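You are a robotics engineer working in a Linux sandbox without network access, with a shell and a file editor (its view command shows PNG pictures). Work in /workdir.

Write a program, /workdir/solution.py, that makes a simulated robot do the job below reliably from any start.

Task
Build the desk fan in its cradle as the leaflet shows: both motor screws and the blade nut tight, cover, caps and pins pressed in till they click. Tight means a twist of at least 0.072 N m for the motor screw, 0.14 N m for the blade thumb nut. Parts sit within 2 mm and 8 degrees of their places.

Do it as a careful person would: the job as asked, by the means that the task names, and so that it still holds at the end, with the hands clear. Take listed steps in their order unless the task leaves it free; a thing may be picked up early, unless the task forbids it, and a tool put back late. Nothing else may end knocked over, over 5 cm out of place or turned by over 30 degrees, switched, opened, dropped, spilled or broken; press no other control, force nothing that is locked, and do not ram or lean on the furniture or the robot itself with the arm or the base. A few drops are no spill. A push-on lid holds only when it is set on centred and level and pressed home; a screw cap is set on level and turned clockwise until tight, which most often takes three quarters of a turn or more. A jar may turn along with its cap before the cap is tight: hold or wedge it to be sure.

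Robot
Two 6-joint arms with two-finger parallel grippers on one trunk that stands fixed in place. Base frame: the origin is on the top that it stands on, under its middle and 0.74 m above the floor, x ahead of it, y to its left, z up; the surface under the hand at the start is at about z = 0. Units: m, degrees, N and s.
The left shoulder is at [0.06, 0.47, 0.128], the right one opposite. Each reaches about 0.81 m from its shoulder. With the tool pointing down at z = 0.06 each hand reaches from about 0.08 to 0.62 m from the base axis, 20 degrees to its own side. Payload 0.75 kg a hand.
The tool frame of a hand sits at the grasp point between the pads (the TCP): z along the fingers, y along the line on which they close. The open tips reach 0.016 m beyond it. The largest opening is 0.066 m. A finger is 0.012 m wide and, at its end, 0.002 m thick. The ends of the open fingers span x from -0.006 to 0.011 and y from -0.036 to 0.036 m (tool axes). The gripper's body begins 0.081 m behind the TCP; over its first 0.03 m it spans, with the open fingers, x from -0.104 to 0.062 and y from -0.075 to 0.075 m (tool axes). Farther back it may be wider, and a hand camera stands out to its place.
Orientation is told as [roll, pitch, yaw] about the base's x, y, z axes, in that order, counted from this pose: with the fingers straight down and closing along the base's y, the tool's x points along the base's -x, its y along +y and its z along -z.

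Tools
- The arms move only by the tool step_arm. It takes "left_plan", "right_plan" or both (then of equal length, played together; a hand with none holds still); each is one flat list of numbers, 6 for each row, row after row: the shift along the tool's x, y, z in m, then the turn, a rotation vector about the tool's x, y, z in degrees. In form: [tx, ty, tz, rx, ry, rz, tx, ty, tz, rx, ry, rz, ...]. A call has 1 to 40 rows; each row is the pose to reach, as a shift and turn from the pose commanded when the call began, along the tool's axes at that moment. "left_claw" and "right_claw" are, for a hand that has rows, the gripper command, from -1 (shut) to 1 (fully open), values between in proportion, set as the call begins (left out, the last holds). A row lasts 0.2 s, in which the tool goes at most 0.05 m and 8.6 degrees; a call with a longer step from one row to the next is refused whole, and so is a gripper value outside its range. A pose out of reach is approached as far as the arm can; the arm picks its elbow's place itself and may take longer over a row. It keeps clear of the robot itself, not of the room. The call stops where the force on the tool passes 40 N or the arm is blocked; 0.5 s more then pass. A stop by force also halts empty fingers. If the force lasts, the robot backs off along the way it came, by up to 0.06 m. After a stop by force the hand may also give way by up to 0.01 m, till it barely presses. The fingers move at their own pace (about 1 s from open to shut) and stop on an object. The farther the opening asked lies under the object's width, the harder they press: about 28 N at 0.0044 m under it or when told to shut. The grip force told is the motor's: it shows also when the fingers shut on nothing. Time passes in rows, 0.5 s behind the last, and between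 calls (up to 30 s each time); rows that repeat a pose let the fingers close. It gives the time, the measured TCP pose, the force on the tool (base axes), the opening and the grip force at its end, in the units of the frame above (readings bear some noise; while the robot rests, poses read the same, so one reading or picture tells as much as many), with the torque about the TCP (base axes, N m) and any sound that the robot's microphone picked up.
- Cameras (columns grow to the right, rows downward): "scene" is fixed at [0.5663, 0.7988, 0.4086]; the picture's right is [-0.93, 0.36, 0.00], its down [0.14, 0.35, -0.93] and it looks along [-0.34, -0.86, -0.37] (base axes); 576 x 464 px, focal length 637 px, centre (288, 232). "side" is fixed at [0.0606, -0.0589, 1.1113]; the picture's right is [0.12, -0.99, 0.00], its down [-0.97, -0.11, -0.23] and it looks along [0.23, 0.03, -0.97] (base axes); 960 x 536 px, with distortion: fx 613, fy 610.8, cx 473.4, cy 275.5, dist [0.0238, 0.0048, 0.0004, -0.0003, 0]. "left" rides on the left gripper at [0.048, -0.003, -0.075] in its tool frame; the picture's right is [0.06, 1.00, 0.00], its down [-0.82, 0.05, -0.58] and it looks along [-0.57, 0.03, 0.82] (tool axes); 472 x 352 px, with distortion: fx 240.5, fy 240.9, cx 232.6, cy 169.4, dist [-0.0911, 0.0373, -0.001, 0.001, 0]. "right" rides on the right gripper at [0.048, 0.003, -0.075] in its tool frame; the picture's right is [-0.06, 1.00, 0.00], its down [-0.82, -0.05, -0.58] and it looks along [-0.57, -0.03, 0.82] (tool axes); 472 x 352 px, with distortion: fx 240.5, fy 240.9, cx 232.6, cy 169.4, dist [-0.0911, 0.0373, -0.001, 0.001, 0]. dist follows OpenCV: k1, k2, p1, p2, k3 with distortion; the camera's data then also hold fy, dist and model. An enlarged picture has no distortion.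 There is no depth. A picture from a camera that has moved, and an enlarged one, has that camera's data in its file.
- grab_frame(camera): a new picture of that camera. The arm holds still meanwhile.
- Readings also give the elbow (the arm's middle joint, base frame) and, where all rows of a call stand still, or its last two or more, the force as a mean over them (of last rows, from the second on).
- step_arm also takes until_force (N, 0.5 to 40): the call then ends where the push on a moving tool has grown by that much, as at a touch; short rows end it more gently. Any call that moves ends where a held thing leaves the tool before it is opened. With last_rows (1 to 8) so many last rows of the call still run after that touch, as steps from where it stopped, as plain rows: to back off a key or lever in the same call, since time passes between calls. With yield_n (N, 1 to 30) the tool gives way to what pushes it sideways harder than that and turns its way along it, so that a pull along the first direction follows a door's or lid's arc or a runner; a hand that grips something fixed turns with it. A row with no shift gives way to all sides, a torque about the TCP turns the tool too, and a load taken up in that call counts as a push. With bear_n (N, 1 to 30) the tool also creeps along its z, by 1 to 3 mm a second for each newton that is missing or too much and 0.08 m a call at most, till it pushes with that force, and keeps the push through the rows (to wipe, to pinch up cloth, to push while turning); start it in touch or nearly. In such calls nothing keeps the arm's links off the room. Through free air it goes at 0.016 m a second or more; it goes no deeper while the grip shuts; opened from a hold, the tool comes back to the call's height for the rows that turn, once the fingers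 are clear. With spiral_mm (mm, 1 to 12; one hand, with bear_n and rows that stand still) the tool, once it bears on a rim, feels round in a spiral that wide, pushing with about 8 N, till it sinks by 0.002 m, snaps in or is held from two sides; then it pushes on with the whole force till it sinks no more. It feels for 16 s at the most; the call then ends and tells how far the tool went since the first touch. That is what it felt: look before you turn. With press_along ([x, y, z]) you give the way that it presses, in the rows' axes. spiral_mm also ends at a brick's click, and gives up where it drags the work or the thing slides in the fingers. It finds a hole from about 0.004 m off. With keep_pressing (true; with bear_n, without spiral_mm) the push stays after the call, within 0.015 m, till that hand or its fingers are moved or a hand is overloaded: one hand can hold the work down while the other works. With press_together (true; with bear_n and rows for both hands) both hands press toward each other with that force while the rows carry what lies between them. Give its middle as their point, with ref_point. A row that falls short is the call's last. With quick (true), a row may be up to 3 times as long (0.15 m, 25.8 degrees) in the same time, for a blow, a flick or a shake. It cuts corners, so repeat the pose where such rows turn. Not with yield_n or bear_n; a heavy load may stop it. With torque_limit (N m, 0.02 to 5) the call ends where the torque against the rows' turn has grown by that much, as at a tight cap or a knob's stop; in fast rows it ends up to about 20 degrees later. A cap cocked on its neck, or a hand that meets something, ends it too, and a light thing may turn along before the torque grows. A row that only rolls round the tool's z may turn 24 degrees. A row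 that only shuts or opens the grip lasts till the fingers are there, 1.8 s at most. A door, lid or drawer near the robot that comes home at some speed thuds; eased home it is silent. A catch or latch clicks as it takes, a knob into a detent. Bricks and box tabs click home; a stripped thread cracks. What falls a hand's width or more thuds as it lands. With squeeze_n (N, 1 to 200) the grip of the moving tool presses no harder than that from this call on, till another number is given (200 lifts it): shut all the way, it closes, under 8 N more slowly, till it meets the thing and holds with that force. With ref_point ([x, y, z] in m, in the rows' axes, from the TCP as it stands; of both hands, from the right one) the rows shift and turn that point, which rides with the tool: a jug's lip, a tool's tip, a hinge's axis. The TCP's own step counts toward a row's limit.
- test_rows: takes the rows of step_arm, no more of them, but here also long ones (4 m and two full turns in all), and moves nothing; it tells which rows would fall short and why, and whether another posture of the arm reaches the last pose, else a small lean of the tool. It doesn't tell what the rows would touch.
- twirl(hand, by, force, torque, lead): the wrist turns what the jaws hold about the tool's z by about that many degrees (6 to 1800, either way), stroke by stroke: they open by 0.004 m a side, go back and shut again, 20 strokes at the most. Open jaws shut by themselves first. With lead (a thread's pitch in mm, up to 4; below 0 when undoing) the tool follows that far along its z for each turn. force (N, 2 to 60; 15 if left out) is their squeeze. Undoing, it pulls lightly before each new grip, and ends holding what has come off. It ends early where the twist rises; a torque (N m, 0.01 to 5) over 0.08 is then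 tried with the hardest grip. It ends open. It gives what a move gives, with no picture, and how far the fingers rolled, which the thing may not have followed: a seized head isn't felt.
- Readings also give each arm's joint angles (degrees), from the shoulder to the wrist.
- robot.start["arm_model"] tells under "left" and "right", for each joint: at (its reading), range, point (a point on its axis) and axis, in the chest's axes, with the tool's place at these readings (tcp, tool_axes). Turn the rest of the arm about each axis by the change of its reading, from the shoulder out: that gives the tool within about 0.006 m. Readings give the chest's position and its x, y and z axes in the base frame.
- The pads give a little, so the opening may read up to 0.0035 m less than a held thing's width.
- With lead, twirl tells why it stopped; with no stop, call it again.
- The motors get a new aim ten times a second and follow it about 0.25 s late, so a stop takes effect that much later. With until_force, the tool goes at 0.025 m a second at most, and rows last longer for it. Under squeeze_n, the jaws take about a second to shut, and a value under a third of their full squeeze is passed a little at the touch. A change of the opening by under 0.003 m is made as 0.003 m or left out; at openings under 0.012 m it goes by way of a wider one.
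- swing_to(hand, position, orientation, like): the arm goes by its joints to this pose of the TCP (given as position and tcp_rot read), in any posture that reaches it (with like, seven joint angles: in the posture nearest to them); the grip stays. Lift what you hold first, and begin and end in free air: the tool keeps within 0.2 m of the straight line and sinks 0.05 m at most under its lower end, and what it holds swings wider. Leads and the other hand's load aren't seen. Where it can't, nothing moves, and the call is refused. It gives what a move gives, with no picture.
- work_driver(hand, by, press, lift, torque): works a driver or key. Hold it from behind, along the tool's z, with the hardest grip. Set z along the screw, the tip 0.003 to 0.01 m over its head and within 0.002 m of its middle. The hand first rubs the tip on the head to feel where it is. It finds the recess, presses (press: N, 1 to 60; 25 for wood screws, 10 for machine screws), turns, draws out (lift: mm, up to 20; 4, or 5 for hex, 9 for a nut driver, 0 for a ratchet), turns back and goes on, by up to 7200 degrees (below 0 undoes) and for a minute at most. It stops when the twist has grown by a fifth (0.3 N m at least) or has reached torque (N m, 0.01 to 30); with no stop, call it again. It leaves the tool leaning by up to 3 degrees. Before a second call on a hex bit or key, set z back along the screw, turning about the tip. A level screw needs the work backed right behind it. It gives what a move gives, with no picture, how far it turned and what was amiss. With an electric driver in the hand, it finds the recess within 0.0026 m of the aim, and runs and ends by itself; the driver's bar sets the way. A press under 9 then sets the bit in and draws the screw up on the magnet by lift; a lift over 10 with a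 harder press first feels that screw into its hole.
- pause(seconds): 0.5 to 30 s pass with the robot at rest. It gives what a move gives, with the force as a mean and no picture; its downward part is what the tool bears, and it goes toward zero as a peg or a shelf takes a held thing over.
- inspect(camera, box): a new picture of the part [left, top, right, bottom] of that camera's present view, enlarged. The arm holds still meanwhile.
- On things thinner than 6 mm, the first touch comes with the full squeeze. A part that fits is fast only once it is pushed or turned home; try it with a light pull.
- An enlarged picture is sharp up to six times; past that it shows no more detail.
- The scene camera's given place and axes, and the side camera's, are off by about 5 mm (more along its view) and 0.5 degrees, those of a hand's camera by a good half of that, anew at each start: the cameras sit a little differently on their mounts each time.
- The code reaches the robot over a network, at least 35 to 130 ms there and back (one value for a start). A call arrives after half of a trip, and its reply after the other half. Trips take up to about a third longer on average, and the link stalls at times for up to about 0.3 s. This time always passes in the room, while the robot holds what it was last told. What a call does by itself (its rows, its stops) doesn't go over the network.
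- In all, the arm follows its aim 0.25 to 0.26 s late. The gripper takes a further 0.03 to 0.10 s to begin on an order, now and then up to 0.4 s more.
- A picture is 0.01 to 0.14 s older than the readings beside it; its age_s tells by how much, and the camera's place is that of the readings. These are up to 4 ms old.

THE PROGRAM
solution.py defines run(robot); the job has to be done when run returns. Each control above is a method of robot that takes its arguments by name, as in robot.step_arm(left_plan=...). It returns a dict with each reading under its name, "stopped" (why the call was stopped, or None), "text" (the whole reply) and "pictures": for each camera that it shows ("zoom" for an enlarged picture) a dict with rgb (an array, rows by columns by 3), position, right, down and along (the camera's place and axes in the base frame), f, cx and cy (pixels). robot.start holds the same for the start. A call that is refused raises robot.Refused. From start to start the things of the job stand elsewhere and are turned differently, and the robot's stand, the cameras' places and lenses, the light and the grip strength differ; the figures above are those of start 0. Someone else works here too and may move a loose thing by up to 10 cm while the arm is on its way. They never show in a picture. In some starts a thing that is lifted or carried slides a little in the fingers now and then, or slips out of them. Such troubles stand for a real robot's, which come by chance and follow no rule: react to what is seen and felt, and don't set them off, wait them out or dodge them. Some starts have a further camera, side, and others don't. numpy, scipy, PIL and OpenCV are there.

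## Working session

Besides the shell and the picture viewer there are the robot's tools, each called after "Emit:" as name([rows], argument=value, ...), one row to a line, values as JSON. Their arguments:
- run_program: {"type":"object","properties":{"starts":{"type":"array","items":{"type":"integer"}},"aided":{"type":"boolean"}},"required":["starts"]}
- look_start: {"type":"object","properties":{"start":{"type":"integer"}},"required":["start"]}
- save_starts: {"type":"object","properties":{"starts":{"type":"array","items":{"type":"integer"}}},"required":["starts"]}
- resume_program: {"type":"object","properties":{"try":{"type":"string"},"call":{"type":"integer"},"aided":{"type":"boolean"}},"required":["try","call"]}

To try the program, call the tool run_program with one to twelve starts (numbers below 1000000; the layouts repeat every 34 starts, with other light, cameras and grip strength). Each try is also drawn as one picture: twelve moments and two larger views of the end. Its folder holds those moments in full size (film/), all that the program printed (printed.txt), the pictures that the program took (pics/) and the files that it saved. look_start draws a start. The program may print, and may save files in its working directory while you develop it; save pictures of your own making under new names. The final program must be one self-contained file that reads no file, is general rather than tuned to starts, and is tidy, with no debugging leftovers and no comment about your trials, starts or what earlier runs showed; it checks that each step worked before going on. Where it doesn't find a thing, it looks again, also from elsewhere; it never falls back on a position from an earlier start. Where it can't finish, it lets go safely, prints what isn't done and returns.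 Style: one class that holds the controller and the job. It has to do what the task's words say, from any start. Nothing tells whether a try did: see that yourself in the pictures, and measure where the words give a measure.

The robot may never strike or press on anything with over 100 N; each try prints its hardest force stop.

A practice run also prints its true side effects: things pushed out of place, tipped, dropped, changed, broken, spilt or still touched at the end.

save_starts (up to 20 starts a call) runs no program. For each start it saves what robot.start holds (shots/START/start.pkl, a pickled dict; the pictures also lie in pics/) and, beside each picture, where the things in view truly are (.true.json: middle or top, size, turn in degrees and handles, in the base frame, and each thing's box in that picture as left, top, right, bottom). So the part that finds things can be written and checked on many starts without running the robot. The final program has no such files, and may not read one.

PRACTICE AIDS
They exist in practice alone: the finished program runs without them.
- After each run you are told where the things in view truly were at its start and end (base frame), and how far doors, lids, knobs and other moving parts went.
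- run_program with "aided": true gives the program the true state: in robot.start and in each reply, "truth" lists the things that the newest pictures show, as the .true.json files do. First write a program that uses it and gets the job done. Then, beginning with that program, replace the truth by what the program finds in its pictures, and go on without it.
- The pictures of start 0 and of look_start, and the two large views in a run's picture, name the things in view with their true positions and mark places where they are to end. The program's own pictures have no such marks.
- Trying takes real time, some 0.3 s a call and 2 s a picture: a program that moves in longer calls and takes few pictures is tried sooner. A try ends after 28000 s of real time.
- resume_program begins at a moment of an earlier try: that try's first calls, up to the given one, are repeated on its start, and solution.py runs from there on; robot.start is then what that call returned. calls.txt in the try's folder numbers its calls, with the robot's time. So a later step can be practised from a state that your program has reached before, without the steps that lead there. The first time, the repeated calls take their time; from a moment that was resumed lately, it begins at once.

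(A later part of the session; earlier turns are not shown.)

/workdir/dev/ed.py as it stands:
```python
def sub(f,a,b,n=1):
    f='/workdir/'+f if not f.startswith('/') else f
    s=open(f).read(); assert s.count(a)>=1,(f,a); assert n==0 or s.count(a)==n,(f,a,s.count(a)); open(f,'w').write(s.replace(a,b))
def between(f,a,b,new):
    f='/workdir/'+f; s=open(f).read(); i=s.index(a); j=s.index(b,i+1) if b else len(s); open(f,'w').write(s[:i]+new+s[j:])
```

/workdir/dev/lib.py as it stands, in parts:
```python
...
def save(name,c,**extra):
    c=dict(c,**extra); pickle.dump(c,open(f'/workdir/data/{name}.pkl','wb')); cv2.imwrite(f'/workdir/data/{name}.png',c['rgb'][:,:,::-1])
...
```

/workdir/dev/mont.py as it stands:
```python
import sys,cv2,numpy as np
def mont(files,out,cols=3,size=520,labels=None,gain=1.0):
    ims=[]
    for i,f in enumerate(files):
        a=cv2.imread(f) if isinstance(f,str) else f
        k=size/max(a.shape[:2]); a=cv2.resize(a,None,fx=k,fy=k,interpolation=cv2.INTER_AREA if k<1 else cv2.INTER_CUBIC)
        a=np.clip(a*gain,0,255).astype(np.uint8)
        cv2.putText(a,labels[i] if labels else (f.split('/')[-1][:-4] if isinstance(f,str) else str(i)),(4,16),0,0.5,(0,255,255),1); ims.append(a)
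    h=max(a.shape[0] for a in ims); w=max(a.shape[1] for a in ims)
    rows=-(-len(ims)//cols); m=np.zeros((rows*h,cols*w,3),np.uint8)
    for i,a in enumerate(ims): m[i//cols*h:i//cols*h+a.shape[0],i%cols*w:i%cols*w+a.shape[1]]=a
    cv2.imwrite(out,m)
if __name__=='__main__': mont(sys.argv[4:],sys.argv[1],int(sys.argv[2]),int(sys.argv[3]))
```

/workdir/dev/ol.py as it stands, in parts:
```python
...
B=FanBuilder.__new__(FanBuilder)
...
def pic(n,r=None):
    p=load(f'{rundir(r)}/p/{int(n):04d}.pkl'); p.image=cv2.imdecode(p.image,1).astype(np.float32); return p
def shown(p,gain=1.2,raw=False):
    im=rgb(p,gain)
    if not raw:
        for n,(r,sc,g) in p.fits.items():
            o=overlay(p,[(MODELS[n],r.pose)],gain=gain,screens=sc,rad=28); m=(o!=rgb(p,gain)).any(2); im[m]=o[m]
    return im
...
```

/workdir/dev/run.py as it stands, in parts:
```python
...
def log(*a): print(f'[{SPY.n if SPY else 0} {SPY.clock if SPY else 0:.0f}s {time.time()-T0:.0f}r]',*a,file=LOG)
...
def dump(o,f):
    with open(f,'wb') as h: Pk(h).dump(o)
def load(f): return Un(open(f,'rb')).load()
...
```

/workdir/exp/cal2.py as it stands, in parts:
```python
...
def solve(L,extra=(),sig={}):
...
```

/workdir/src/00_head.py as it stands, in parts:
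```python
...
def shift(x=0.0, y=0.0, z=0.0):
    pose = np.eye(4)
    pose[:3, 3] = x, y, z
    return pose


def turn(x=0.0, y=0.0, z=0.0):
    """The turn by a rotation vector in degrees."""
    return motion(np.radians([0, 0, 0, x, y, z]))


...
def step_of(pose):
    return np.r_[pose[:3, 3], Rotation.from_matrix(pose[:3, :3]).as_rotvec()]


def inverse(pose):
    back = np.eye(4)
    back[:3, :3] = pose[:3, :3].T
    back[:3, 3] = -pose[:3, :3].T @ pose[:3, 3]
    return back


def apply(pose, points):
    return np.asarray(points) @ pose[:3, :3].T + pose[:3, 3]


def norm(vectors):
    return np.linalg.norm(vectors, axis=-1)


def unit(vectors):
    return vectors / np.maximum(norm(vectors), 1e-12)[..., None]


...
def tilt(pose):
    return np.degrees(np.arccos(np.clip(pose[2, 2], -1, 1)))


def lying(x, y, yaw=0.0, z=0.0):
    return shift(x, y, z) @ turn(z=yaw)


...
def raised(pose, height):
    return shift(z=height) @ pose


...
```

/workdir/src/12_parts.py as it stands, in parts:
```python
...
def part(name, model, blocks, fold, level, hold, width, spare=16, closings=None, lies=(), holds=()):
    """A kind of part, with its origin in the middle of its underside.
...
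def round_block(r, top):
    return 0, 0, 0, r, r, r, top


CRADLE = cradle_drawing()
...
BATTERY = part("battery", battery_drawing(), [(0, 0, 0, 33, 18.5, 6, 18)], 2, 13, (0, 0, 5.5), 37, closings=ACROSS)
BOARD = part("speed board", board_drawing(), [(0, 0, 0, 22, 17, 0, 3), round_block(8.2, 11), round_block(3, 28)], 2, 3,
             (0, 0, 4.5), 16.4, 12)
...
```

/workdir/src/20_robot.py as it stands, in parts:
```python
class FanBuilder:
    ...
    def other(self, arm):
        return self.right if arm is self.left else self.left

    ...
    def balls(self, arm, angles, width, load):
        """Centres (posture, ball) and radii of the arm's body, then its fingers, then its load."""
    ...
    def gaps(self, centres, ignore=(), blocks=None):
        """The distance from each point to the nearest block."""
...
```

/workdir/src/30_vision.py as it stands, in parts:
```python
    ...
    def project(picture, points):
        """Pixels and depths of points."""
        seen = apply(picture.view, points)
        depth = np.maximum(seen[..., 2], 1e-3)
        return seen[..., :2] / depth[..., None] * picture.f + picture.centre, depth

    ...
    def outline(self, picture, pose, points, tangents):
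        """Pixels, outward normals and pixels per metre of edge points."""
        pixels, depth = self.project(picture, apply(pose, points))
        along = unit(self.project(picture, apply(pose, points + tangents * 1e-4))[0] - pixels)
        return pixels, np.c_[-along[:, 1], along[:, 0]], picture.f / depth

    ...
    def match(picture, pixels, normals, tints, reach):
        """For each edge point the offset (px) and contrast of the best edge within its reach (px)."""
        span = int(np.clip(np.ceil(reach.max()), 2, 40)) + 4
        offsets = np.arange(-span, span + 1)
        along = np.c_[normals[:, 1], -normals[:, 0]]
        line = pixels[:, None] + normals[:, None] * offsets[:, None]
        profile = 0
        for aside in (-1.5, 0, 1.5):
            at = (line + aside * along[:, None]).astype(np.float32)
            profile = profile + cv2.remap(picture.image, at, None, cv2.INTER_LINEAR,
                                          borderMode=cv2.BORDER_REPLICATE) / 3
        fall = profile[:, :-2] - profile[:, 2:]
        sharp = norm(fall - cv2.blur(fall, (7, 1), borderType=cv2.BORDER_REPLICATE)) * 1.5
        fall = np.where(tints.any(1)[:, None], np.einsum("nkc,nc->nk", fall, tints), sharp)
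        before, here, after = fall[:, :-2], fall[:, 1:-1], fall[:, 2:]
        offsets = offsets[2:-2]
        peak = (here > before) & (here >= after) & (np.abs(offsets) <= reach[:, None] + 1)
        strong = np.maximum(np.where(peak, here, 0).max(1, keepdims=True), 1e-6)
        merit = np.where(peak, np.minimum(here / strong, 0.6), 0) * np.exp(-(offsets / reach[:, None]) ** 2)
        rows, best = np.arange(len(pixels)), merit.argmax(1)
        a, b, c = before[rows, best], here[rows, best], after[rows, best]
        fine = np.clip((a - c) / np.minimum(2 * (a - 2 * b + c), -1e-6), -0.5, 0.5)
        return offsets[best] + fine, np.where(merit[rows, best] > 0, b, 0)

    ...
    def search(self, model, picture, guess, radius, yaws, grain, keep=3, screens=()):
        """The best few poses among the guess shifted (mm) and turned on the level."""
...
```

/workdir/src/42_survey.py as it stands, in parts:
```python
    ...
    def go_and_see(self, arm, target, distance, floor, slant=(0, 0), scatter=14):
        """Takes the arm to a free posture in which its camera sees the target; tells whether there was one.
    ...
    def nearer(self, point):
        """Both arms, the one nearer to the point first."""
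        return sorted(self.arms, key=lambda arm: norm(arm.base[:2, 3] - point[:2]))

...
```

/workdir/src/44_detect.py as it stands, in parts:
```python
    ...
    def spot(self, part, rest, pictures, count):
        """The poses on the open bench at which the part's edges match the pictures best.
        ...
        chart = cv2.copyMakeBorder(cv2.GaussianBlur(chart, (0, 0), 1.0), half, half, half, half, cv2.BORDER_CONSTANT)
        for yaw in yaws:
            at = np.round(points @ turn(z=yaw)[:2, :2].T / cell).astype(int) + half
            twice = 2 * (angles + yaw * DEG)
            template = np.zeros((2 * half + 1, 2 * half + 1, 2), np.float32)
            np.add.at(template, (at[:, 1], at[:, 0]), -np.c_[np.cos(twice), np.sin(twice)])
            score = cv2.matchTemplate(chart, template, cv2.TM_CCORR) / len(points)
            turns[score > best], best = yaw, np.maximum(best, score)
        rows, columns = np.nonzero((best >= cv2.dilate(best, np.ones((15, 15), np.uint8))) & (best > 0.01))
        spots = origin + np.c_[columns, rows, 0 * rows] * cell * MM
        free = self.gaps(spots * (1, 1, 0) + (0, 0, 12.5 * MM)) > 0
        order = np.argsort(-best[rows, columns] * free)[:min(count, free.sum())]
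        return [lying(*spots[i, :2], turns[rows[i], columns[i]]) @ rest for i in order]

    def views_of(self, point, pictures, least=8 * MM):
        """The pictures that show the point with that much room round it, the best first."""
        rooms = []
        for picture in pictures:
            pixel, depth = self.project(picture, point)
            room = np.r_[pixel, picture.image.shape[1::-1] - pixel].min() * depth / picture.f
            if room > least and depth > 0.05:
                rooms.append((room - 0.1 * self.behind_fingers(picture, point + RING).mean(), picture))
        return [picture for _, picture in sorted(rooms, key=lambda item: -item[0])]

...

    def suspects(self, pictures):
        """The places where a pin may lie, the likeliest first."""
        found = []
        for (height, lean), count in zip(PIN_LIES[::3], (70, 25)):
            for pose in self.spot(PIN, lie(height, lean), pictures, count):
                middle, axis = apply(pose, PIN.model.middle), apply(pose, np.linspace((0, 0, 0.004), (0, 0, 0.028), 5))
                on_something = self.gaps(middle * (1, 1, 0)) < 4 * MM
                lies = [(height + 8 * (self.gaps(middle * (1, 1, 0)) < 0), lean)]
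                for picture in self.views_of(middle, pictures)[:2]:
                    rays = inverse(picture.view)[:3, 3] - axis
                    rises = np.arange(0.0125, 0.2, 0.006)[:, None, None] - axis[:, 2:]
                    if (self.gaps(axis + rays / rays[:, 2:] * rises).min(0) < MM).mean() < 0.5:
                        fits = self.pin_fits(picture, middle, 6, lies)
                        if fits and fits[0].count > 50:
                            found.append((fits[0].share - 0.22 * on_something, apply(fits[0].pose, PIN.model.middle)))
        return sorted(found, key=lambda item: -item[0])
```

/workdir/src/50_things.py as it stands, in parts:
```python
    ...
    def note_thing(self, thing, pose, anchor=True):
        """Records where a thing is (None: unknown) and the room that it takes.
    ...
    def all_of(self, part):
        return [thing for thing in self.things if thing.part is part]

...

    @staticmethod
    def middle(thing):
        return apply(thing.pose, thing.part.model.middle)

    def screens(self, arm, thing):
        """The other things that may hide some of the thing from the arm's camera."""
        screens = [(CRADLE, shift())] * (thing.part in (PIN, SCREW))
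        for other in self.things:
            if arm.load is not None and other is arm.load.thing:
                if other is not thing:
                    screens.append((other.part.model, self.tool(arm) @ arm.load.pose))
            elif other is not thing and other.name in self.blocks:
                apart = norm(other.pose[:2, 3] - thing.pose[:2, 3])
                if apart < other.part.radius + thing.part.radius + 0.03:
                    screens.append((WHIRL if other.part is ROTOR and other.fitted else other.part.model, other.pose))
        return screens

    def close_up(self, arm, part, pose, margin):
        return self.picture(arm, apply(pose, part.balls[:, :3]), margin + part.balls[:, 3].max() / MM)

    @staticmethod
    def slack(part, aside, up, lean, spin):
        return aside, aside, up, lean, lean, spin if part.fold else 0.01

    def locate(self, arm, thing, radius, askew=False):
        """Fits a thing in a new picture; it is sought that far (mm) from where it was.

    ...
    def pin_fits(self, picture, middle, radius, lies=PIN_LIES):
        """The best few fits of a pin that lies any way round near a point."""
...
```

```bash
cd /workdir/dev; python3 - <<'E'
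from ed import *
between('src/44_detect.py','        rows, columns = np.nonzero((best >=','    def views_of','''        return [spot @ rest for spot in self.peaks(best, turns, origin, cell, count)]

    def spot_lying(self, part, pictures, count, floor):
        """The poses at which a part may lie flat: where both its ends and both sides of its head and its shank show."""
        cell, rest, pad = 0.8, lie(part, floor + part.lies[0][0], part.lies[0][1]), 40
        chart, origin = self.chart(pictures, floor + part.level, cell)
        chart, middle = np.pad(chart, ((pad, pad), (pad, pad), (0, 0))), part.model.middle[2]
        sides = [np.linspace((a[2] - middle, side * r), (b[2] - middle, side * r), int(norm(b - a) / (1.6 * MM)) + 3)[1:-1]
                 for a, b, r, _, _ in part.model.tubes[:2] for side in (1, -1)]
        ends = []
        for z, inward in ((part.model.points[:, 2].min(), MM), (part.model.points[:, 2].max(), -MM)):
            r = 0.7 * norm(part.model.points[part.model.points[:, 2] == z, :2]).max()
            ends.append(np.linspace((z + inward - middle, -r), (z + inward - middle, r), 4))
        height, width = np.subtract(chart.shape[:2], 2 * pad)
        best, turns = np.zeros((height, width), np.float32), np.zeros((height, width))
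        for yaw in range(0, 360, 10):
            across, score = chart @ np.float32([np.cos(2 * yaw * DEG), np.sin(2 * yaw * DEG)]), 1
            along, across = (cv2.GaussianBlur(np.clip(way * across, 0, 0.3), (0, 0), 0.9) for way in (-1, 1))
            for edges, strokes in ((along, sides), (cv2.dilate(across, np.ones((5, 5), np.uint8)), ends)):
                for stroke in strokes:
                    cells = np.round(stroke @ turn(z=yaw)[:2, :2].T / (cell * MM)).astype(int) + pad
                    score = score * (sum(edges[y:y + height, x:x + width] for x, y in cells) / len(cells) + 0.005)
            turns[score > best], best = yaw, np.maximum(best, score)
        return [spot @ rest for spot in self.peaks(best ** (1 / 6), turns, origin, cell, count)]

    def peaks(self, score, turns, origin, cell, count):
        """The places and turns of the highest scores on a chart, leaving out those inside tall things."""
        rows, columns = np.nonzero((score >= cv2.dilate(score, np.ones((15, 15), np.uint8))) & (score > 0.01))
        spots = origin * (1, 1, 0) + np.c_[columns, rows, 0 * rows] * cell * MM
        free = self.gaps(spots + (0, 0, 12.5 * MM), [thing.name for thing in self.things if thing.fitted]) > 0
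        order = np.argsort(-score[rows, columns] * free)[:min(count, free.sum())]
        return [lying(*spots[i, :2], turns[rows[i], columns[i]]) for i in order]

''')
between('src/44_detect.py','    def suspects(self, pictures):',None,'''    def lying_fits(self, part, picture, poses, radius, yaws):
        """The best few fits of a part with a head and a shank near the poses."""
        guesses = [guess for pose in poses for guess in self.search(part.model, picture, pose, radius, yaws if tilt(pose) < 170 else (0,), 1, 2)]
        fits = [self.fit(part.model, [picture], guess, LYING_SLACK, 2.5, [(CRADLE, shift())]) for guess in guesses]
        return sorted(fits, key=lambda fit: -fit.merit)[:3]

    def suspects(self, part, pictures, floor):
        """The places where a part with a head and a shank may lie, the likeliest first."""
        found, (height, lean) = [], part.lies[-1]
        spots = [self.spot_lying(part, pictures, 30, floor)]
        spots += [self.spot(part, lie(part, floor + height, lean), pictures, 15)] if lean == 180 else []
        for rank, pose in (entry for poses in spots for entry in enumerate(poses)):
            for picture in self.views_of(apply(pose, part.model.middle), pictures)[:2]:
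                fits = self.lying_fits(part, picture, [pose, raised(pose, 7 * MM)], 5, (-16, -8, 0, 8, 16))
                if fits:
                    found.append((fits[0].exact, fits[0].share, fits[0].count, rank, tilt(pose), apply(fits[0].pose, part.model.middle)))
        return found
''')
E
cd ..; dev/py <<'E'
import time
out=[]
for S in SVY:
    b,P,ch,org,pins=svy(S); t=time.time()
    for t_ in b.things: t_.part=PARTS[t_.part.name]
    for row in b.suspects(PIN,P,0):
        d=[norm(row[5][:2]-w[:2]) for w,_ in pins]; out.append((S,int(np.argmin(d)) if min(d)<.009 else -1,*row[:5],*row[5]/MM))
    print(S,round(time.time()-t),end='; ')
np.save('/workdir/data/sus.npy',np.array(out))
E
```

```text
Traceback (most recent call last):
  File "/workdir/dev/_t.py", line 1, in <module>
    from ol import *
  File "/workdir/dev/ol.py", line 3, in <module>
    import run
  File "/workdir/dev/run.py", line 7, in <module>
    exec(compile(SRC,'fan','exec'),globals())
    ~~~~^^^^^^^^^^^^^^^^^^^^^^^^^^^^^^^^^^^^^
  File "fan", line 420, in <module>
    class FanBuilder:
  File "fan", line 1355, in FanBuilder
    def pin_fits(self, picture, middle, radius, lies=PIN_LIES):
                                                     ^^^^^^^^
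NameError: name 'PIN_LIES' is not defined
```

```bash
cd /workdir/dev; python3 - <<'E'
from ed import *
between('src/50_things.py','    def pin_fits(self',None,'''    def lying_seen(self, part, pictures, middle, radius):
        """The pose of the part with a head and a shank that all the pictures show near a point, or None."""
        best, screens, floor = (0.52, None), [(CRADLE, shift())], max(middle[2] / MM - part.level - 12, 0)
        poses = [shift(*middle[:2]) @ lie(part, floor + height, lean) for height, lean in part.lies]
        for rough in [fit for picture in pictures for fit in self.lying_fits(part, picture, poses, radius, range(0, 360, 8))]:
            fits = [rough] * len(pictures)
            for reach in (3, 1):
                fits = [self.fit(part.model, [picture], fit.pose, LYING_SLACK, reach, screens) for picture, fit in zip(pictures, fits)]
            apart = step_of(inverse(fits[0].pose) @ fits[-1].pose)[3:5]
            share = sum(fit.exact * fit.shown for fit in fits) / (max(sum(fit.shown for fit in fits), 130) + 10)
            share -= max(norm(apart) / DEG - 8, 0) / 100
            if share > best[0]:
                best = (share, [(picture, fit) for picture, fit in zip(pictures, fits) if fit.count > 30])
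        if not best[1]:
            return None
        middles = np.array([apply(fit.pose, part.model.middle) for _, fit in best[1]])
        rays = unit(middles - [inverse(picture.view)[:3, 3] for picture, _ in best[1]])
        weights = np.eye(3) - 0.9 * rays[:, :, None] * rays[:, None]
        middle = np.linalg.solve(weights.sum(0), np.einsum("nij,nj->i", weights, middles))
        x, y, z = unit(sum(fit.pose[:3, 2] for _, fit in best[1]))
        height, lean = middle[2] / MM, np.degrees(np.arccos(z))
        plate = 8 * (self.gaps(middle * (1, 1, 0), blocks=self.blocks["plate"]) < 0)
        flats = [(flat + rise, slope) for flat, slope in (part.lies[0], part.lies[-1]) for rise in (0, plate)]
        height, lean = next((flat for flat in flats if abs(flat[0] - height) < 2.6 and abs(flat[1] - lean) < 4), (height - 0.7, lean))
        return lying(*middle[:2], np.degrees(np.arctan2(y, x))) @ lie(part, height, lean)

    def examine(self, part, middle, radius=10):
        """Finds out from two sides how a part with a head and a shank lies near a point; None if there is none."""
        reach = part.model.middle[2] + 3 * MM
        for arm in self.nearer(middle):
            pictures = [self.picture(arm, [middle], radius + reach / MM) for slant in ((12, 22), (12, -22))
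                        if self.go_and_see(arm, middle, 0.13 + reach, middle[2] + 0.05, slant, 7)]
            if pictures:
                return self.lying_seen(part, pictures, middle, radius)
        return None

    def strays(self, part, pictures, floor=0):
        """Yields the poses of parts with a head and a shank that the pictures lead to and that aren't known yet."""
        tried = []
        for merit, middle in self.suspects(part, pictures, floor):
            known = [self.middle(thing) for thing in self.all_of(part) if thing.pose is not None]
            if merit < 0.42 or len(tried) == 10:
                return
            if all(norm(middle[:2] - other[:2]) > 0.012 for other in known + tried):
                tried.append(middle)
                pose = self.examine(part, middle)
                if pose is not None and all(norm(apply(pose, part.model.middle) - other) > 0.006 for other in known):
                    yield pose

    def find_pins(self, pictures):
        lost = [pin for pin in self.all_of(PIN) if pin.pose is None]
        for pin, pose in zip(lost, self.strays(PIN, pictures)):
            self.note_thing(pin, pose)

    def find(self, thing):
        pass
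''')
E
cd ..; dev/py <<'E'
import time
out=[]
for S in SVY:
    b,P,ch,org,pins=svy(S); t=time.time()
    for row in b.suspects(PIN,P,0):
        d=[norm(row[5][:2]-w[:2]) for w,_ in pins]; out.append((S,int(np.argmin(d)) if min(d)<.009 else -1,*row[:5],*row[5]/MM))
    print(S,round(time.time()-t),end='; ')
np.save('/workdir/data/sus.npy',np.array(out))
E
```

```text
0 18; 1 20; 2 19; 3 18; 4 20; 6 20; 7 19; 10 19; 12 20; 18 19; 21 19; 23 20; 
```

```bash
cd /workdir; dev/py <<'E'
A=np.load('/workdir/data/sus.npy')  # S idx exact share count rank tilt x y z
def ev(f,name):
    res=[];low=[]
    for S in SVY:
        a=A[A[:,0]==S]; m=f(a); o=np.argsort(-m); tried=[];found=set();miss=0;last=0
        for i in o:
            if all(norm(a[i,7:9]-t)>12 for t in tried):
                tried.append(a[i,7:9]); near=[j for j in np.nonzero(a[:,1]>=0)[0] if norm(a[j,7:9]-a[i,7:9])<10]
                if near and a[near[0],1] not in found: found.add(a[near[0],1]); last=miss; lo=m[i]
                else: miss+=1
        res.append(f'{len(found)}/{last}'); low.append(lo)
    print(name,res,np.round(np.sort(low)[:4],2))
ev(lambda a:a[:,2],'exact'); ev(lambda a:a[:,3],'share')
for k in (.005,.01,.02):
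  for c in (10,25):
    ev(lambda a:a[:,2]*a[:,4]/(a[:,4]+c)-k*a[:,5],f'ex n{c} r{k}')
ev(lambda a:a[:,2]*a[:,4]/(a[:,4]+25)-.01*a[:,5]-.1*(a[:,6]>170),'st')
ev(lambda a:a[:,3]*a[:,4]/(a[:,4]+25)-.01*a[:,5],'sh')
t=A[A[:,1]>=0]; best={}
for r in t:
    k=(r[0],r[1])
    if k not in best or r[2]*r[4]>best[k][2]*best[k][4]: best[k]=r
print(np.array(sorted(best.values(),key=lambda r:r[2])[:8]))
E
```

```text
exact ['2/5', '4/8', '4/7', '4/4', '4/3', '4/19', '4/1', '4/1', '4/8', '4/25', '4/13', '4/11'] [0.29 0.33 0.42 0.45]
share ['2/3', '4/6', '4/8', '4/3', '4/0', '4/8', '4/2', '4/1', '4/5', '4/31', '4/19', '4/15'] [0.4  0.63 0.64 0.64]
ex n10 r0.005 ['2/3', '4/5', '4/11', '4/4', '4/0', '3/1', '4/0', '4/0', '4/5', '4/23', '4/4', '4/10'] [0.2  0.33 0.34 0.4 ]
ex n25 r0.005 ['2/3', '4/3', '4/10', '4/2', '4/1', '4/17', '4/0', '4/0', '4/2', '4/21', '4/3', '4/9'] [0.16 0.19 0.28 0.3 ]
ex n10 r0.01 ['2/4', '4/6', '4/12', '4/4', '4/0', '3/1', '4/0', '4/0', '4/4', '4/19', '4/2', '4/9'] [0.16 0.27 0.3  0.37]
ex n25 r0.01 ['2/3', '4/2', '4/11', '4/2', '4/0', '3/1', '4/0', '4/0', '4/1', '4/20', '4/2', '4/9'] [0.11 0.22 0.25 0.33]
ex n10 r0.02 ['2/4', '4/10', '4/14', '4/4', '4/1', '3/1', '4/1', '4/0', '4/2', '4/17', '4/2', '4/9'] [0.07 0.18 0.21 0.29]
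ex n25 r0.02 ['2/3', '4/8', '4/14', '4/4', '4/0', '3/1', '4/1', '4/1', '4/1', '4/17', '4/2', '4/9'] [0.02 0.13 0.16 0.24]
st ['2/3', '4/1', '4/5', '4/2', '4/0', '4/10', '4/0', '4/0', '4/1', '4/19', '4/1', '4/6'] [0.11 0.13 0.22 0.25]
sh ['2/3', '4/1', '4/12', '4/0', '4/2', '4/9', '4/0', '4/0', '4/1', '4/27', '4/4', '4/8'] [0.19 0.36 0.41 0.43]
[[  18.      3.      0.29    0.4    59.5     9.     80.    180.2  -320.88    0.14]
 [   6.      3.      0.33    0.63   84.71   13.     80.    165.76  108.8     3.75]
 [  21.      0.      0.41    0.63  106.47    0.     80.    141.68 -237.17    4.94]
 [  23.      2.      0.42    0.64  110.35    9.     80.    165.33 -116.67    7.65]
 [  21.      1.      0.42    0.77  130.17    2.     80.    125.96  185.09   13.21]
 [   2.      1.      0.43    0.67   98.1    12.     80.    154.23 -123.35    2.83]
 [   1.      0.      0.43    0.7   120.49    0.     80.    159.07  -97.15   17.05]
 [   3.      1.      0.46    0.74  115.18    5.     80.     76.13 -123.71    5.93]]
```

```bash
cd /workdir; dev/py <<'E'
from collections import Counter
C=Counter(); C2=Counter(); rows=[]
for S in SVY:
    b,P,ch,org,pins=svy(S); b.chart=lambda *a:(ch,org)
    L=[]
    for i,X in enumerate(b.spot_lying(PIN,P,30,0)):
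        m=apply(X,PIN.model.middle); true=min(norm(m[:2]-w[:2]) for w,_ in pins)<.009
        ax=apply(X,np.linspace((0,0,.002),(0,0,.03),6))*(1,1,0)+(0,0,.0125); g=b.gaps(ax).min()/MM
        near=min(b.blocks,key=lambda k:b.gaps(m*(1,1,0),blocks=b.blocks[k]))
        if true: L.append(f'{i}({g:.0f})')
        elif i<12: C[near.rstrip(' 0123456789')]+=1; C2[near.rstrip(' 0123456789')]+=g<-1
        rows.append((S,i,true,g))
    st=b.spot(PIN,lie(PIN,16,180),P,15)
    print(S,L,[i for i,X in enumerate(st) if min(norm(X[:2,3]-w[:2]) for w,_ in pins)<.009])
print(C); print(C2)
E
```

```text
0 ['2(3)', '5(6)'] []
1 ['0(7)', '1(80)', '8(8)', '10(42)', '11(45)', '15(76)'] []
2 ['0(54)', '2(32)', '3(19)', '9(6)'] []
3 ['0(24)', '2(4)', '3(36)', '5(13)'] []
4 ['0(38)', '1(35)', '2(4)', '3(51)', '9(51)'] []
6 ['0(4)', '3(2)', '11(41)', '12(7)'] []
7 ['0(27)', '1(37)', '2(37)', '4(1)', '7(38)', '8(1)'] []
10 ['0(4)', '1(38)', '5(27)', '10(4)', '25(-5)'] []
12 ['0(28)', '1(26)', '3(2)', '6(4)'] []
18 ['0(4)', '2(15)', '3(2)', '9(11)'] []
21 ['0(40)', '1(4)', '2(43)'] [5, 14]
23 ['0(4)', '2(32)', '3(24)', '8(7)'] []
Counter({'speed board': 51, 'plate': 22, 'housing': 13, 'rotor': 5, 'rack': 3, 'battery': 2})
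Counter({'plate': np.int64(10), 'housing': np.int64(3), 'speed board': np.int64(2), 'battery': np.int64(2), 'rack': np.int64(1), 'rotor': np.int64(0)})
```

```bash
cd /workdir; dev/py <<'E'
import re
d=load('/workdir/data/pinex.pkl'); print(len(d),[type(x) for x in d[0]],d[0][:2] if not isinstance(d[0][0],list) else '')
rows=[]
for r in sorted(os.path.basename(x) for x in glob.glob('/workdir/runs/06[345]*')):
    for l in open(f'/workdir/runs/{r}/log.txt'):
        m=re.match(r'\[(\d+) .*\] examine \[([^\]]*)\] -> (None|\[[^\]]*\])',l)
        if m:
            n=int(m[1]); ns=[k for k in (n-2,n) if os.path.exists(f'/workdir/runs/{r}/p/{k:04d}.pkl')]
            rows.append((r,ns,np.array(m[2].split(),float)*MM,None if m[3]=='None' else np.array(m[3].strip('[]').split(),float)*MM))
print(len(rows),sum(r[3] is not None for r in rows),sum(len(r[1])==2 for r in rows))
pickle.dump(rows,open('/workdir/data/exrows.pkl','wb'))
E
cd dev; python3 - <<'E'
from ol import *
ims=[];L=[]
for r,n in (('065_start4',906),('065_start4',908),('065_start18',1326),('065_start18',1328),('065_start18',1344),('065_start18',1346)):
    p=pic(n,r); ims.append(shown(p)); L.append(f'{r} {n}')
mont(ims,'/workdir/v/a.png',3,440,L)
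E
```

```text
73 [<class 'str'>, <class 'int'>, <class 'numpy.ndarray'>, <class 'list'>, <class 'numpy.ndarray'>, <class 'int'>, <class 'str'>] ('064_start0', 206)
236 97 217
```

View /workdir/v/a.png

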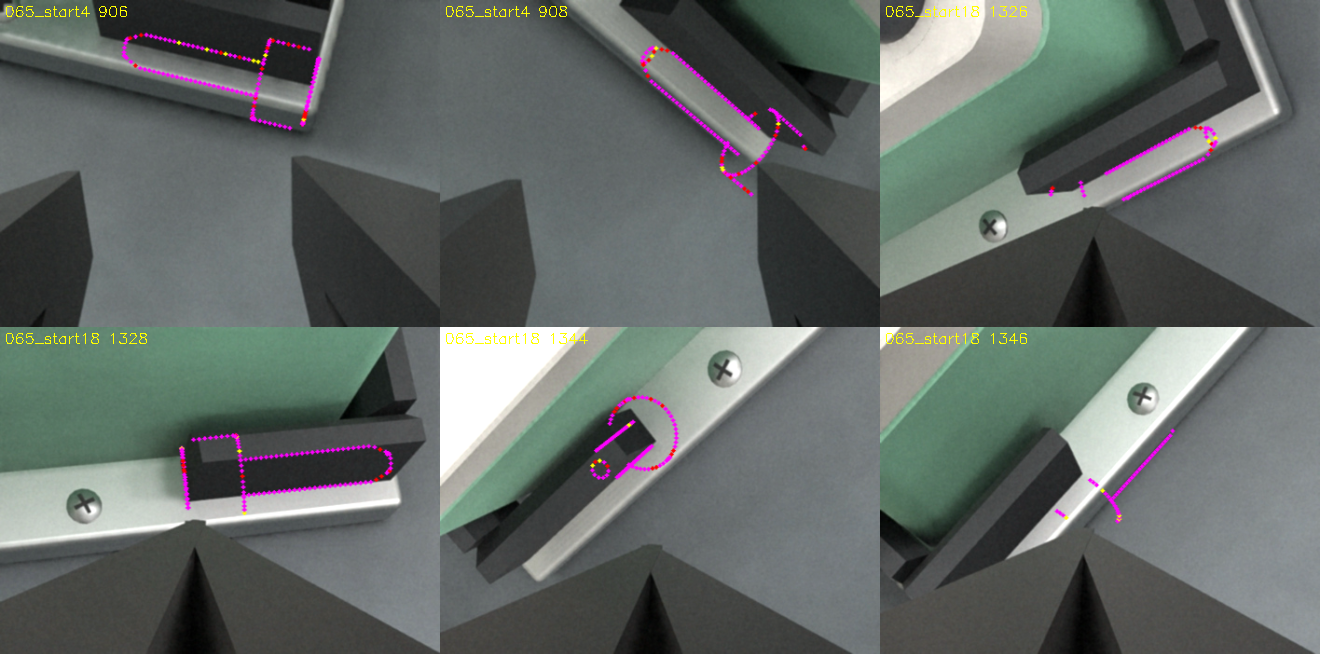

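```bash
cd /workdir; timeout 570 dev/py <<'E'
rows=pickle.load(open('/workdir/data/exrows.pkl','rb')); b=ck('4_survey'); screens=[(CRADLE,shift())]; out=[]; t=time.time()
for r,ns,middle,res in rows:
    if len(ns)<2: continue
    pictures=[pic(n,r) for n in ns]
    poses=[shift(*middle[:2])@lie(PIN,h,l) for h,l in PIN.lies]; C=[]
    for rough in [f for p in pictures for f in b.lying_fits(PIN,p,poses,10,range(0,360,8))]:
        fits=[rough]*2
        for reach in (3,1): fits=[b.fit(PIN.model,[p],f.pose,LYING_SLACK,reach,screens) for p,f in zip(pictures,fits)]
        C.append(fits)
    out.append((r,ns,middle,res,C))
    if time.time()-t>540: break
print(len(out),time.time()-t); pickle.dump(out,open('/workdir/data/excand.pkl','wb'))
E
```

```text
208 541.847003698349
```

```bash
cd /workdir; cat > dev/_proof.py <<'E'
from ol import *
screens=[(CRADLE,shift())]
def snr(model,pose,picture,run=5):
    points,tangents,tints=B.edges(model,pose,picture,screens)
    if len(points)<6: return np.zeros(0),points
    pixels,normals,_=B.outline(picture,pose,points,tangents)
    offsets=np.arange(-14,15); along=np.c_[normals[:,1],-normals[:,0]]; line=pixels[:,None]+normals[:,None]*offsets[:,None]
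    profile=sum(cv2.remap(picture.image,(line+a*along[:,None]).astype(np.float32),None,cv2.INTER_LINEAR,borderMode=cv2.BORDER_REPLICATE) for a in (-1.5,0,1.5))/3
    fall=profile[:,:-2]-profile[:,2:]
    fall=fall-cv2.blur(fall,(7,1),borderType=cv2.BORDER_REPLICATE)
    sharp=norm(cv2.blur(fall,(1,run)))
    return sharp[:,12:15].max(1)/np.median(sharp),points
E
dev/py <<'E'
from _proof import *
out=pickle.load(open('/workdir/data/excand.pkl','rb')); R=[]
for r,ns,middle,res,C in out:
    pictures=[pic(n,r) for n in ns]; cs=[]
    for fits in C:
        apart=norm(step_of(inverse(fits[0].pose)@fits[-1].pose)[3:5])/DEG; gap=norm(apply(fits[0].pose,PIN.model.middle)-apply(fits[1].pose,PIN.model.middle))/MM
        old=sum(f.exact*f.shown for f in fits)/(max(sum(f.shown for f in fits),130)+10)-max(apart-8,0)/100
        s=[snr(PIN.model,f.pose,p) for f,p in zip(fits,pictures)]
        cs.append((old,apart,gap,s,fits))
    R.append((r,ns,middle,res,cs))
pickle.dump(R,open('/workdir/data/exsnr.pkl','wb'))
E
dev/py <<'E'
R=pickle.load(open('/workdir/data/exsnr.pkl','rb'))
def show(f,name):
    v=np.array([max([f(c) for c in cs],default=0) for *_,cs in R]); lab=np.array([r[3] is not None for r in R])
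    print(name,'pos low',[(i,round(v[i],2)) for i in np.argsort(np.where(lab,v,9))[:12].tolist()],'\n   neg high',[(i,round(v[i],2)) for i in np.argsort(np.where(~lab,-v,9))[:8].tolist()])
np.set_printoptions(legacy='1.25')
show(lambda c:c[0],'old')
for lo,hi in ((2,3),(2.5,4)):
    def f(c):
        s=np.concatenate([x[0] for x in c[3]]); return np.clip((s-lo)/(hi-lo),0,1).sum()/(max(len(s),130)+10)-max(c[1]-8,0)/100
    show(f,f'snr{lo}')
E
```

```text
old pos low [(2, 0.33), (57, 0.46), (62, 0.47), (61, 0.48), (23, 0.49), (105, 0.53), (60, 0.53), (102, 0.54), (190, 0.55), (153, 0.55), (6, 0.56), (206, 0.58)] 
   neg high [(103, 0.58), (135, 0.57), (106, 0.54), (191, 0.53), (144, 0.52), (121, 0.52), (142, 0.52), (172, 0.51)]
snr2 pos low [(57, 0.51), (62, 0.52), (190, 0.53), (60, 0.56), (2, 0.56), (61, 0.59), (153, 0.63), (102, 0.66), (105, 0.66), (6, 0.72), (154, 0.73), (23, 0.78)] 
   neg high [(92, 0.78), (135, 0.75), (87, 0.74), (11, 0.73), (165, 0.71), (144, 0.7), (9, 0.68), (7, 0.68)]
snr2.5 pos low [(57, 0.47), (62, 0.48), (190, 0.49), (2, 0.52), (60, 0.55), (61, 0.56), (153, 0.58), (102, 0.64), (105, 0.65), (6, 0.69), (154, 0.71), (23, 0.73)] 
   neg high [(92, 0.77), (135, 0.72), (87, 0.71), (11, 0.7), (144, 0.68), (165, 0.67), (7, 0.66), (9, 0.66)]
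```

```bash
cd /workdir; dev/py <<'E'
from _proof import *
R=pickle.load(open('/workdir/data/exsnr.pkl','rb'))
def f(c):
    s=np.concatenate([x[0] for x in c[3]]); return np.clip((s-2.5)/1.5,0,1).sum()/(max(len(s),130)+10)-max(c[1]-8,0)/100
ims=[];L=[]
for i in (2,60,153,102,105,6,154,23,92,135,87,11):
    r,ns,middle,res,cs=R[i]; c=max(cs,key=f)
    for n,fit,(s,pts) in zip(ns,c[4],c[3]):
        p=pic(n,r); im=rgb(p,1.3); u=B.project(p,apply(fit.pose,pts))[0] if len(s) else []
        for a,x in zip(u,s): cv2.circle(im,tuple(a.round().astype(int)),3,(0,255,0) if x>4 else (0,255,255) if x>2.5 else (0,0,255),-1)
        h,w=im.shape[:2]; ims.append(im[int(h*.1):int(h*.9),int(w*.15):int(w*.85)]); L.append(f'{i} {f(c):.2f} o{c[0]:.2f} g{c[2]:.0f}')
mont(ims,'/workdir/v/a.png',6,250,L)
E
```

```text
(no output)
```

View /workdir/v/a.png

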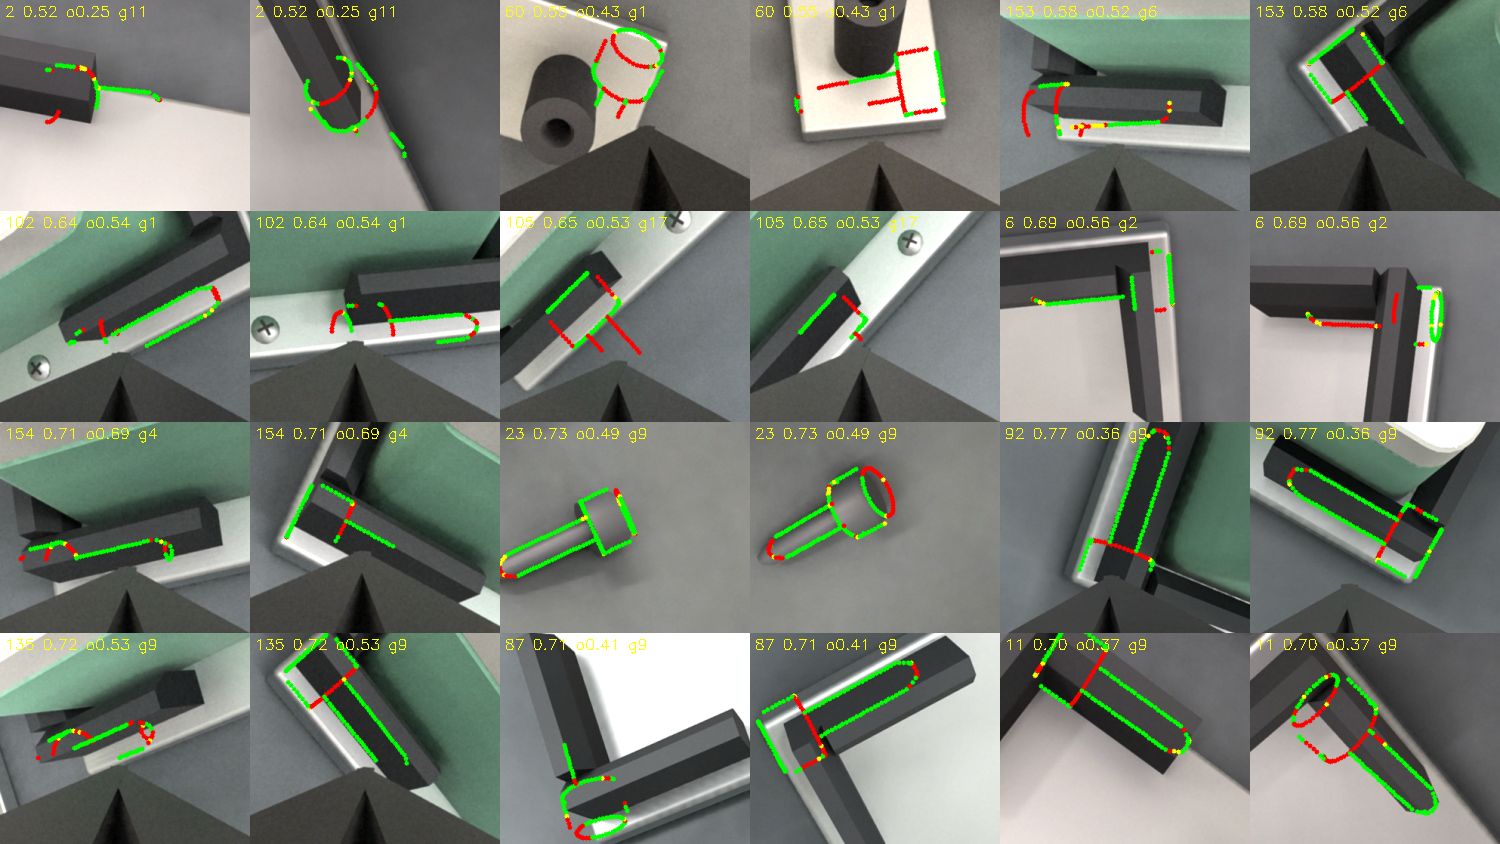

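```bash
cd /workdir; dev/py <<'E'
np.set_printoptions(legacy='1.25')
R=pickle.load(open('/workdir/data/exsnr.pkl','rb')); b=ck('4_survey'); fix=np.vstack([b.blocks[k] for k in ('brackets','rack','plate')])
false={2,57,60,61,62,153,190,102,105,6,154}
lab=np.array([r[3] is not None and i not in false for i,r in enumerate(R)])
def s(c):
    x=np.concatenate([x[0] for x in c[3]]); return np.clip((x-2.5)/1.5,0,1).sum()/(max(len(x),130)+10)-max(c[1]-8,0)/100
def deep(c):
    o=[]
    for f in c[4]:
        P=apply(f.pose,PIN.balls[PIN.balls[:,3]>MM,:3]); o.append((b.gaps(P,blocks=fix)-PIN.balls[PIN.balls[:,3]>MM,3]).min()/MM)
    return max(o)
def show(f,name):
    v=np.array([max([f(c) for c in cs],default=0) for *_,cs in R])
    print(name,'pos low',[(i,round(v[i],2)) for i in np.argsort(np.where(lab,v,9))[:8].tolist()],'\n   neg high',[(i,round(v[i],2)) for i in np.argsort(np.where(~lab,-v,9))[:8].tolist()])
show(s,'snr'); show(lambda c:c[0],'old'); show(lambda c:(s(c)+c[0])/2,'mean')
show(lambda c:s(c)+min(deep(c)+2,0)*.05,'snr+deep'); show(lambda c:(s(c)+c[0])/2+min(deep(c)+2,0)*.05,'mean+deep')
show(lambda c:(s(c)+c[0])/2+min(deep(c)+2,0)*.05-max(c[2]-5,0)*.02,'mean+deep+gap')
print(sorted((round(deep(max(cs,key=s)),1),i) for i,(*_,cs) in enumerate(R) if lab[i])[:8]); print(sorted((round(max(cs,key=s)[2],1),i) for i,(*_,cs) in enumerate(R) if lab[i])[-8:]); print(R[23][:4])
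E
```

```text
snr pos low [(23, 0.73), (204, 0.74), (67, 0.78), (156, 0.79), (206, 0.82), (59, 0.82), (162, 0.82), (15, 0.83)] 
   neg high [(92, 0.77), (135, 0.72), (87, 0.71), (154, 0.71), (11, 0.7), (6, 0.69), (144, 0.68), (165, 0.67)]
old pos low [(23, 0.49), (206, 0.58), (46, 0.6), (18, 0.61), (29, 0.61), (162, 0.61), (0, 0.62), (33, 0.63)] 
   neg high [(154, 0.69), (103, 0.58), (135, 0.57), (6, 0.56), (153, 0.55), (190, 0.55), (102, 0.54), (106, 0.54)]
mean pos low [(23, 0.61), (204, 0.68), (206, 0.69), (67, 0.71), (162, 0.72), (29, 0.73), (15, 0.73), (46, 0.73)] 
   neg high [(154, 0.7), (6, 0.62), (135, 0.62), (144, 0.6), (102, 0.59), (87, 0.59), (105, 0.59), (92, 0.57)]
snr+deep pos low [(23, 0.73), (204, 0.74), (67, 0.78), (156, 0.79), (206, 0.82), (59, 0.82), (162, 0.82), (15, 0.83)] 
   neg high [(92, 0.77), (135, 0.71), (11, 0.7), (165, 0.67), (105, 0.65), (102, 0.61), (171, 0.61), (87, 0.6)]
mean+deep pos low [(23, 0.61), (204, 0.68), (206, 0.69), (67, 0.71), (162, 0.72), (29, 0.73), (15, 0.73), (46, 0.73)] 
   neg high [(135, 0.61), (105, 0.59), (154, 0.58), (92, 0.57), (102, 0.56), (165, 0.54), (171, 0.54), (11, 0.53)]
mean+deep+gap pos low [(23, 0.54), (204, 0.68), (206, 0.69), (67, 0.71), (162, 0.72), (29, 0.73), (15, 0.73), (46, 0.73)] 
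   neg high [(154, 0.58), (102, 0.56), (135, 0.54), (190, 0.52), (167, 0.5), (165, 0.5), (92, 0.49), (126, 0.48)]
[(-2.3, 176), (-1.0, 31), (0.1, 32), (0.1, 177), (0.2, 30), (0.3, 1), (0.3, 187), (0.4, 3)]
[(3.3, 3), (3.3, 159), (3.7, 36), (3.7, 72), (3.7, 206), (3.8, 46), (4.1, 59), (8.8, 23)]
('063_start7', [220, 222], array([0.1 , 0.2 , 0.01]), array([0.09, 0.2 , 0.  ]))
```

```bash
cd /workdir/dev; python3 - <<'E'
from ed import *
between('src/30_vision.py','    @staticmethod\n    def match(','        before, here, after','''    @staticmethod
    def slopes(picture, pixels, normals, span):
        """How the colour falls across each edge point, up to a span (px) either way, and the sharp part of that."""
        along = np.c_[normals[:, 1], -normals[:, 0]]
        line = pixels[:, None] + normals[:, None] * np.arange(-span - 1, span + 2)[:, None]
        profile = 0
        for aside in (-1.5, 0, 1.5):
            at = (line + aside * along[:, None]).astype(np.float32)
            profile = profile + cv2.remap(picture.image, at, None, cv2.INTER_LINEAR, borderMode=cv2.BORDER_REPLICATE) / 3
        fall = profile[:, :-2] - profile[:, 2:]
        return fall, fall - cv2.blur(fall, (7, 1), borderType=cv2.BORDER_REPLICATE)

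    def proof(self, model, pose, picture, screens):
        """The number of the model's edge points at which an edge stands out from the picture's grain."""
        points, tangents, _ = self.edges(model, pose, picture, screens)
        if len(points) < 6:
            return 0.0
        sharp = norm(cv2.blur(self.slopes(picture, *self.outline(picture, pose, points, tangents)[:2], 13)[1], (1, 5)))
        return np.clip((sharp[:, 12:15].max(1) / (np.median(sharp) + 0.01) - 2.5) / 1.5, 0, 1).sum()

    def match(self, picture, pixels, normals, tints, reach):
        """For each edge point the offset (px) and contrast of the best edge within its reach (px)."""
        span = int(np.clip(np.ceil(reach.max()), 2, 40)) + 2
        fall, sharp = self.slopes(picture, pixels, normals, span + 1)
        fall = np.where(tints.any(1)[:, None], np.einsum("nkc,nc->nk", fall, tints), norm(sharp) * 1.5)
''')
sub('src/30_vision.py','offsets = offsets[2:-2]','offsets = np.arange(-span, span + 1)')
sub('src/50_things.py','''            apart = step_of(inverse(fits[0].pose) @ fits[-1].pose)[3:5]
            share = sum(fit.exact * fit.shown for fit in fits) / (max(sum(fit.shown for fit in fits), 130) + 10)
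            share -= max(norm(apart) / DEG - 8, 0) / 100
''','''            found = sum(fit.exact * fit.shown + self.proof(part.model, fit.pose, picture, screens) for picture, fit in zip(pictures, fits))
            apart = step_of(shift(*-part.model.middle) @ inverse(fits[0].pose) @ fits[-1].pose @ shift(*part.model.middle)) / UNITS
            sunk = min((tubes[:, 3] - self.gaps(apply(fit.pose, tubes[:, :3]), blocks=fixtures)).max() for fit in fits) / MM
            share = found / (2 * max(sum(fit.shown for fit in fits), 130) + 20) - max(sunk - 2, 0) / 20
            share -= max(norm(apart[3:5]) - 8, 0) / 100 + max(norm(apart[:3]) - 5, 0) / 50
''')
sub('src/50_things.py','''        best, screens, floor = (0.52, None), [(CRADLE, shift())], max(middle[2] / MM - part.level - 12, 0)
''','''        best, screens, floor = (0.61, None), [(CRADLE, shift())], max(middle[2] / MM - part.level - 12, 0)
        tubes, fixtures = part.balls[part.balls[:, 3] > MM], np.vstack([self.blocks[name] for name in ("plate", "brackets", "rack")])
''')
between('src/44_detect.py','    def suspects(self',None,'''    def suspects(self, part, pictures, floor):
        """The places where a part with a head and a shank may lie, or stand on its head, the likeliest first."""
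        axis, (height, lean) = np.linspace((0, 0, 0.1), (0, 0, 1.9), 6) * part.model.middle, part.lies[-1]
        poses = [pose for pose in self.spot_lying(part, pictures, 30, floor)
                 if self.gaps(apply(pose, axis) * (1, 1, 0) + (0, 0, (floor + 12.5) * MM)).min() > -MM][:len(pictures) // 2 + 5]
        if lean == 180:
            poses += self.spot(part, lie(part, floor + height, lean), pictures, len(pictures) // 4 + 2)
        return [apply(pose, part.model.middle) for pose in poses]
''')
sub('src/44_detect.py','''free = self.gaps(spots + (0, 0, 12.5 * MM), [thing.name for thing in self.things if thing.fitted]) > 0''','''free = self.gaps(spots + (0, 0, 12.5 * MM)) > 0''')
sub('src/12_parts.py','[(0, 0, 0, 22, 17, 0, 3), round_block(8.2, 11), round_block(3, 28)]','[(0, 0, 0, 22, 17, 0, 13), round_block(3, 28)]')
E
cd ..; sed -i 's/^def snr.*/def snr_(model,pose,picture,run=5):/' dev/_proof.py; dev/py <<'E'
import re
from collections import defaultdict
np.set_printoptions(legacy='1.25')
D=defaultdict(list)
for r in sorted(os.path.basename(x) for x in glob.glob('/workdir/runs/06[45]*')):
    for l in open(f'/workdir/runs/{r}/log.txt'):
        m=re.match(r'\[(\d+) .*\] locate ([a-z ]+) \d+ (True|False) share (\S+)',l)
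        if m and m[2] in ('push pin','motor screw','speed wheel cap','motor','blade nut','hub cap') and os.path.exists(f'/workdir/runs/{r}/p/{int(m[1]):04d}.pkl'):
            p=pic(m[1],r); f,sc,_=p.fits[m[2]]; pr=B.proof(MODELS[m[2]],f.pose,p,sc)/max(len(B.edges(MODELS[m[2]],f.pose,p,sc)[0]),1)
            D[m[2],m[3]].append((round(pr,2),float(m[4]),r[2:].replace('_start',':'),int(m[1])))
for k in sorted(D): print(k,len(D[k]),sorted(D[k])[:5] if k[1]=='True' else sorted(D[k])[::-1][:6])
E
```

```text
('blade nut', 'True') 16 [(0.87, 0.83, '4:23', 539), (0.91, 0.82, '4:23', 537), (0.92, 0.79, '5:18', 594), (0.92, 0.81, '5:18', 592), (0.93, 0.82, '5:2', 576)]
('hub cap', 'True') 12 [(0.98, 0.97, '5:2', 1940), (0.99, 0.93, '5:2', 1938), (0.99, 0.94, '5:4', 1265), (0.99, 0.97, '4:12', 1040), (0.99, 0.97, '4:21', 985)]
('motor', 'False') 4 [(0.92, 0.89, '4:12', 342), (0.91, 0.81, '5:2', 427), (0.87, 0.85, '5:3', 358), (0.01, 0.03, '5:6', 350)]
('motor', 'True') 88 [(0.7, 0.71, '5:2', 445), (0.77, 0.77, '5:1', 340), (0.78, 0.79, '4:23', 407), (0.79, 0.77, '4:12', 351), (0.79, 0.85, '4:0', 358)]
('motor screw', 'True') 56 [(0.39, 0.84, '4:0', 379), (0.41, 0.79, '4:23', 371), (0.41, 0.8, '4:23', 336), (0.45, 0.86, '4:21', 334), (0.47, 0.71, '4:0', 502)]
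('push pin', 'False') 3 [(0.16, 0.55, '4:12', 980), (0.06, 0.11, '5:1', 999), (0.03, 0.53, '5:4', 895)]
('push pin', 'True') 101 [(0.3, 0.64, '4:23', 1041), (0.43, 0.69, '4:23', 1039), (0.77, 0.94, '5:18', 902), (0.78, 0.88, '5:3', 1036), (0.8, 0.92, '4:21', 778)]
('speed wheel cap', 'False') 5 [(1.0, 0.51, '5:2', 1307), (1.0, 0.48, '5:2', 1426), (0.99, 0.54, '5:2', 1190), (0.04, 0.16, '5:2', 1044), (0.0, 0.13, '5:2', 1046)]
('speed wheel cap', 'True') 17 [(0.68, 0.8, '5:4', 774), (0.71, 0.72, '5:4', 776), (0.81, 0.74, '4:21', 711), (0.82, 0.78, '4:12', 710), (0.85, 0.76, '4:23', 797)]
```

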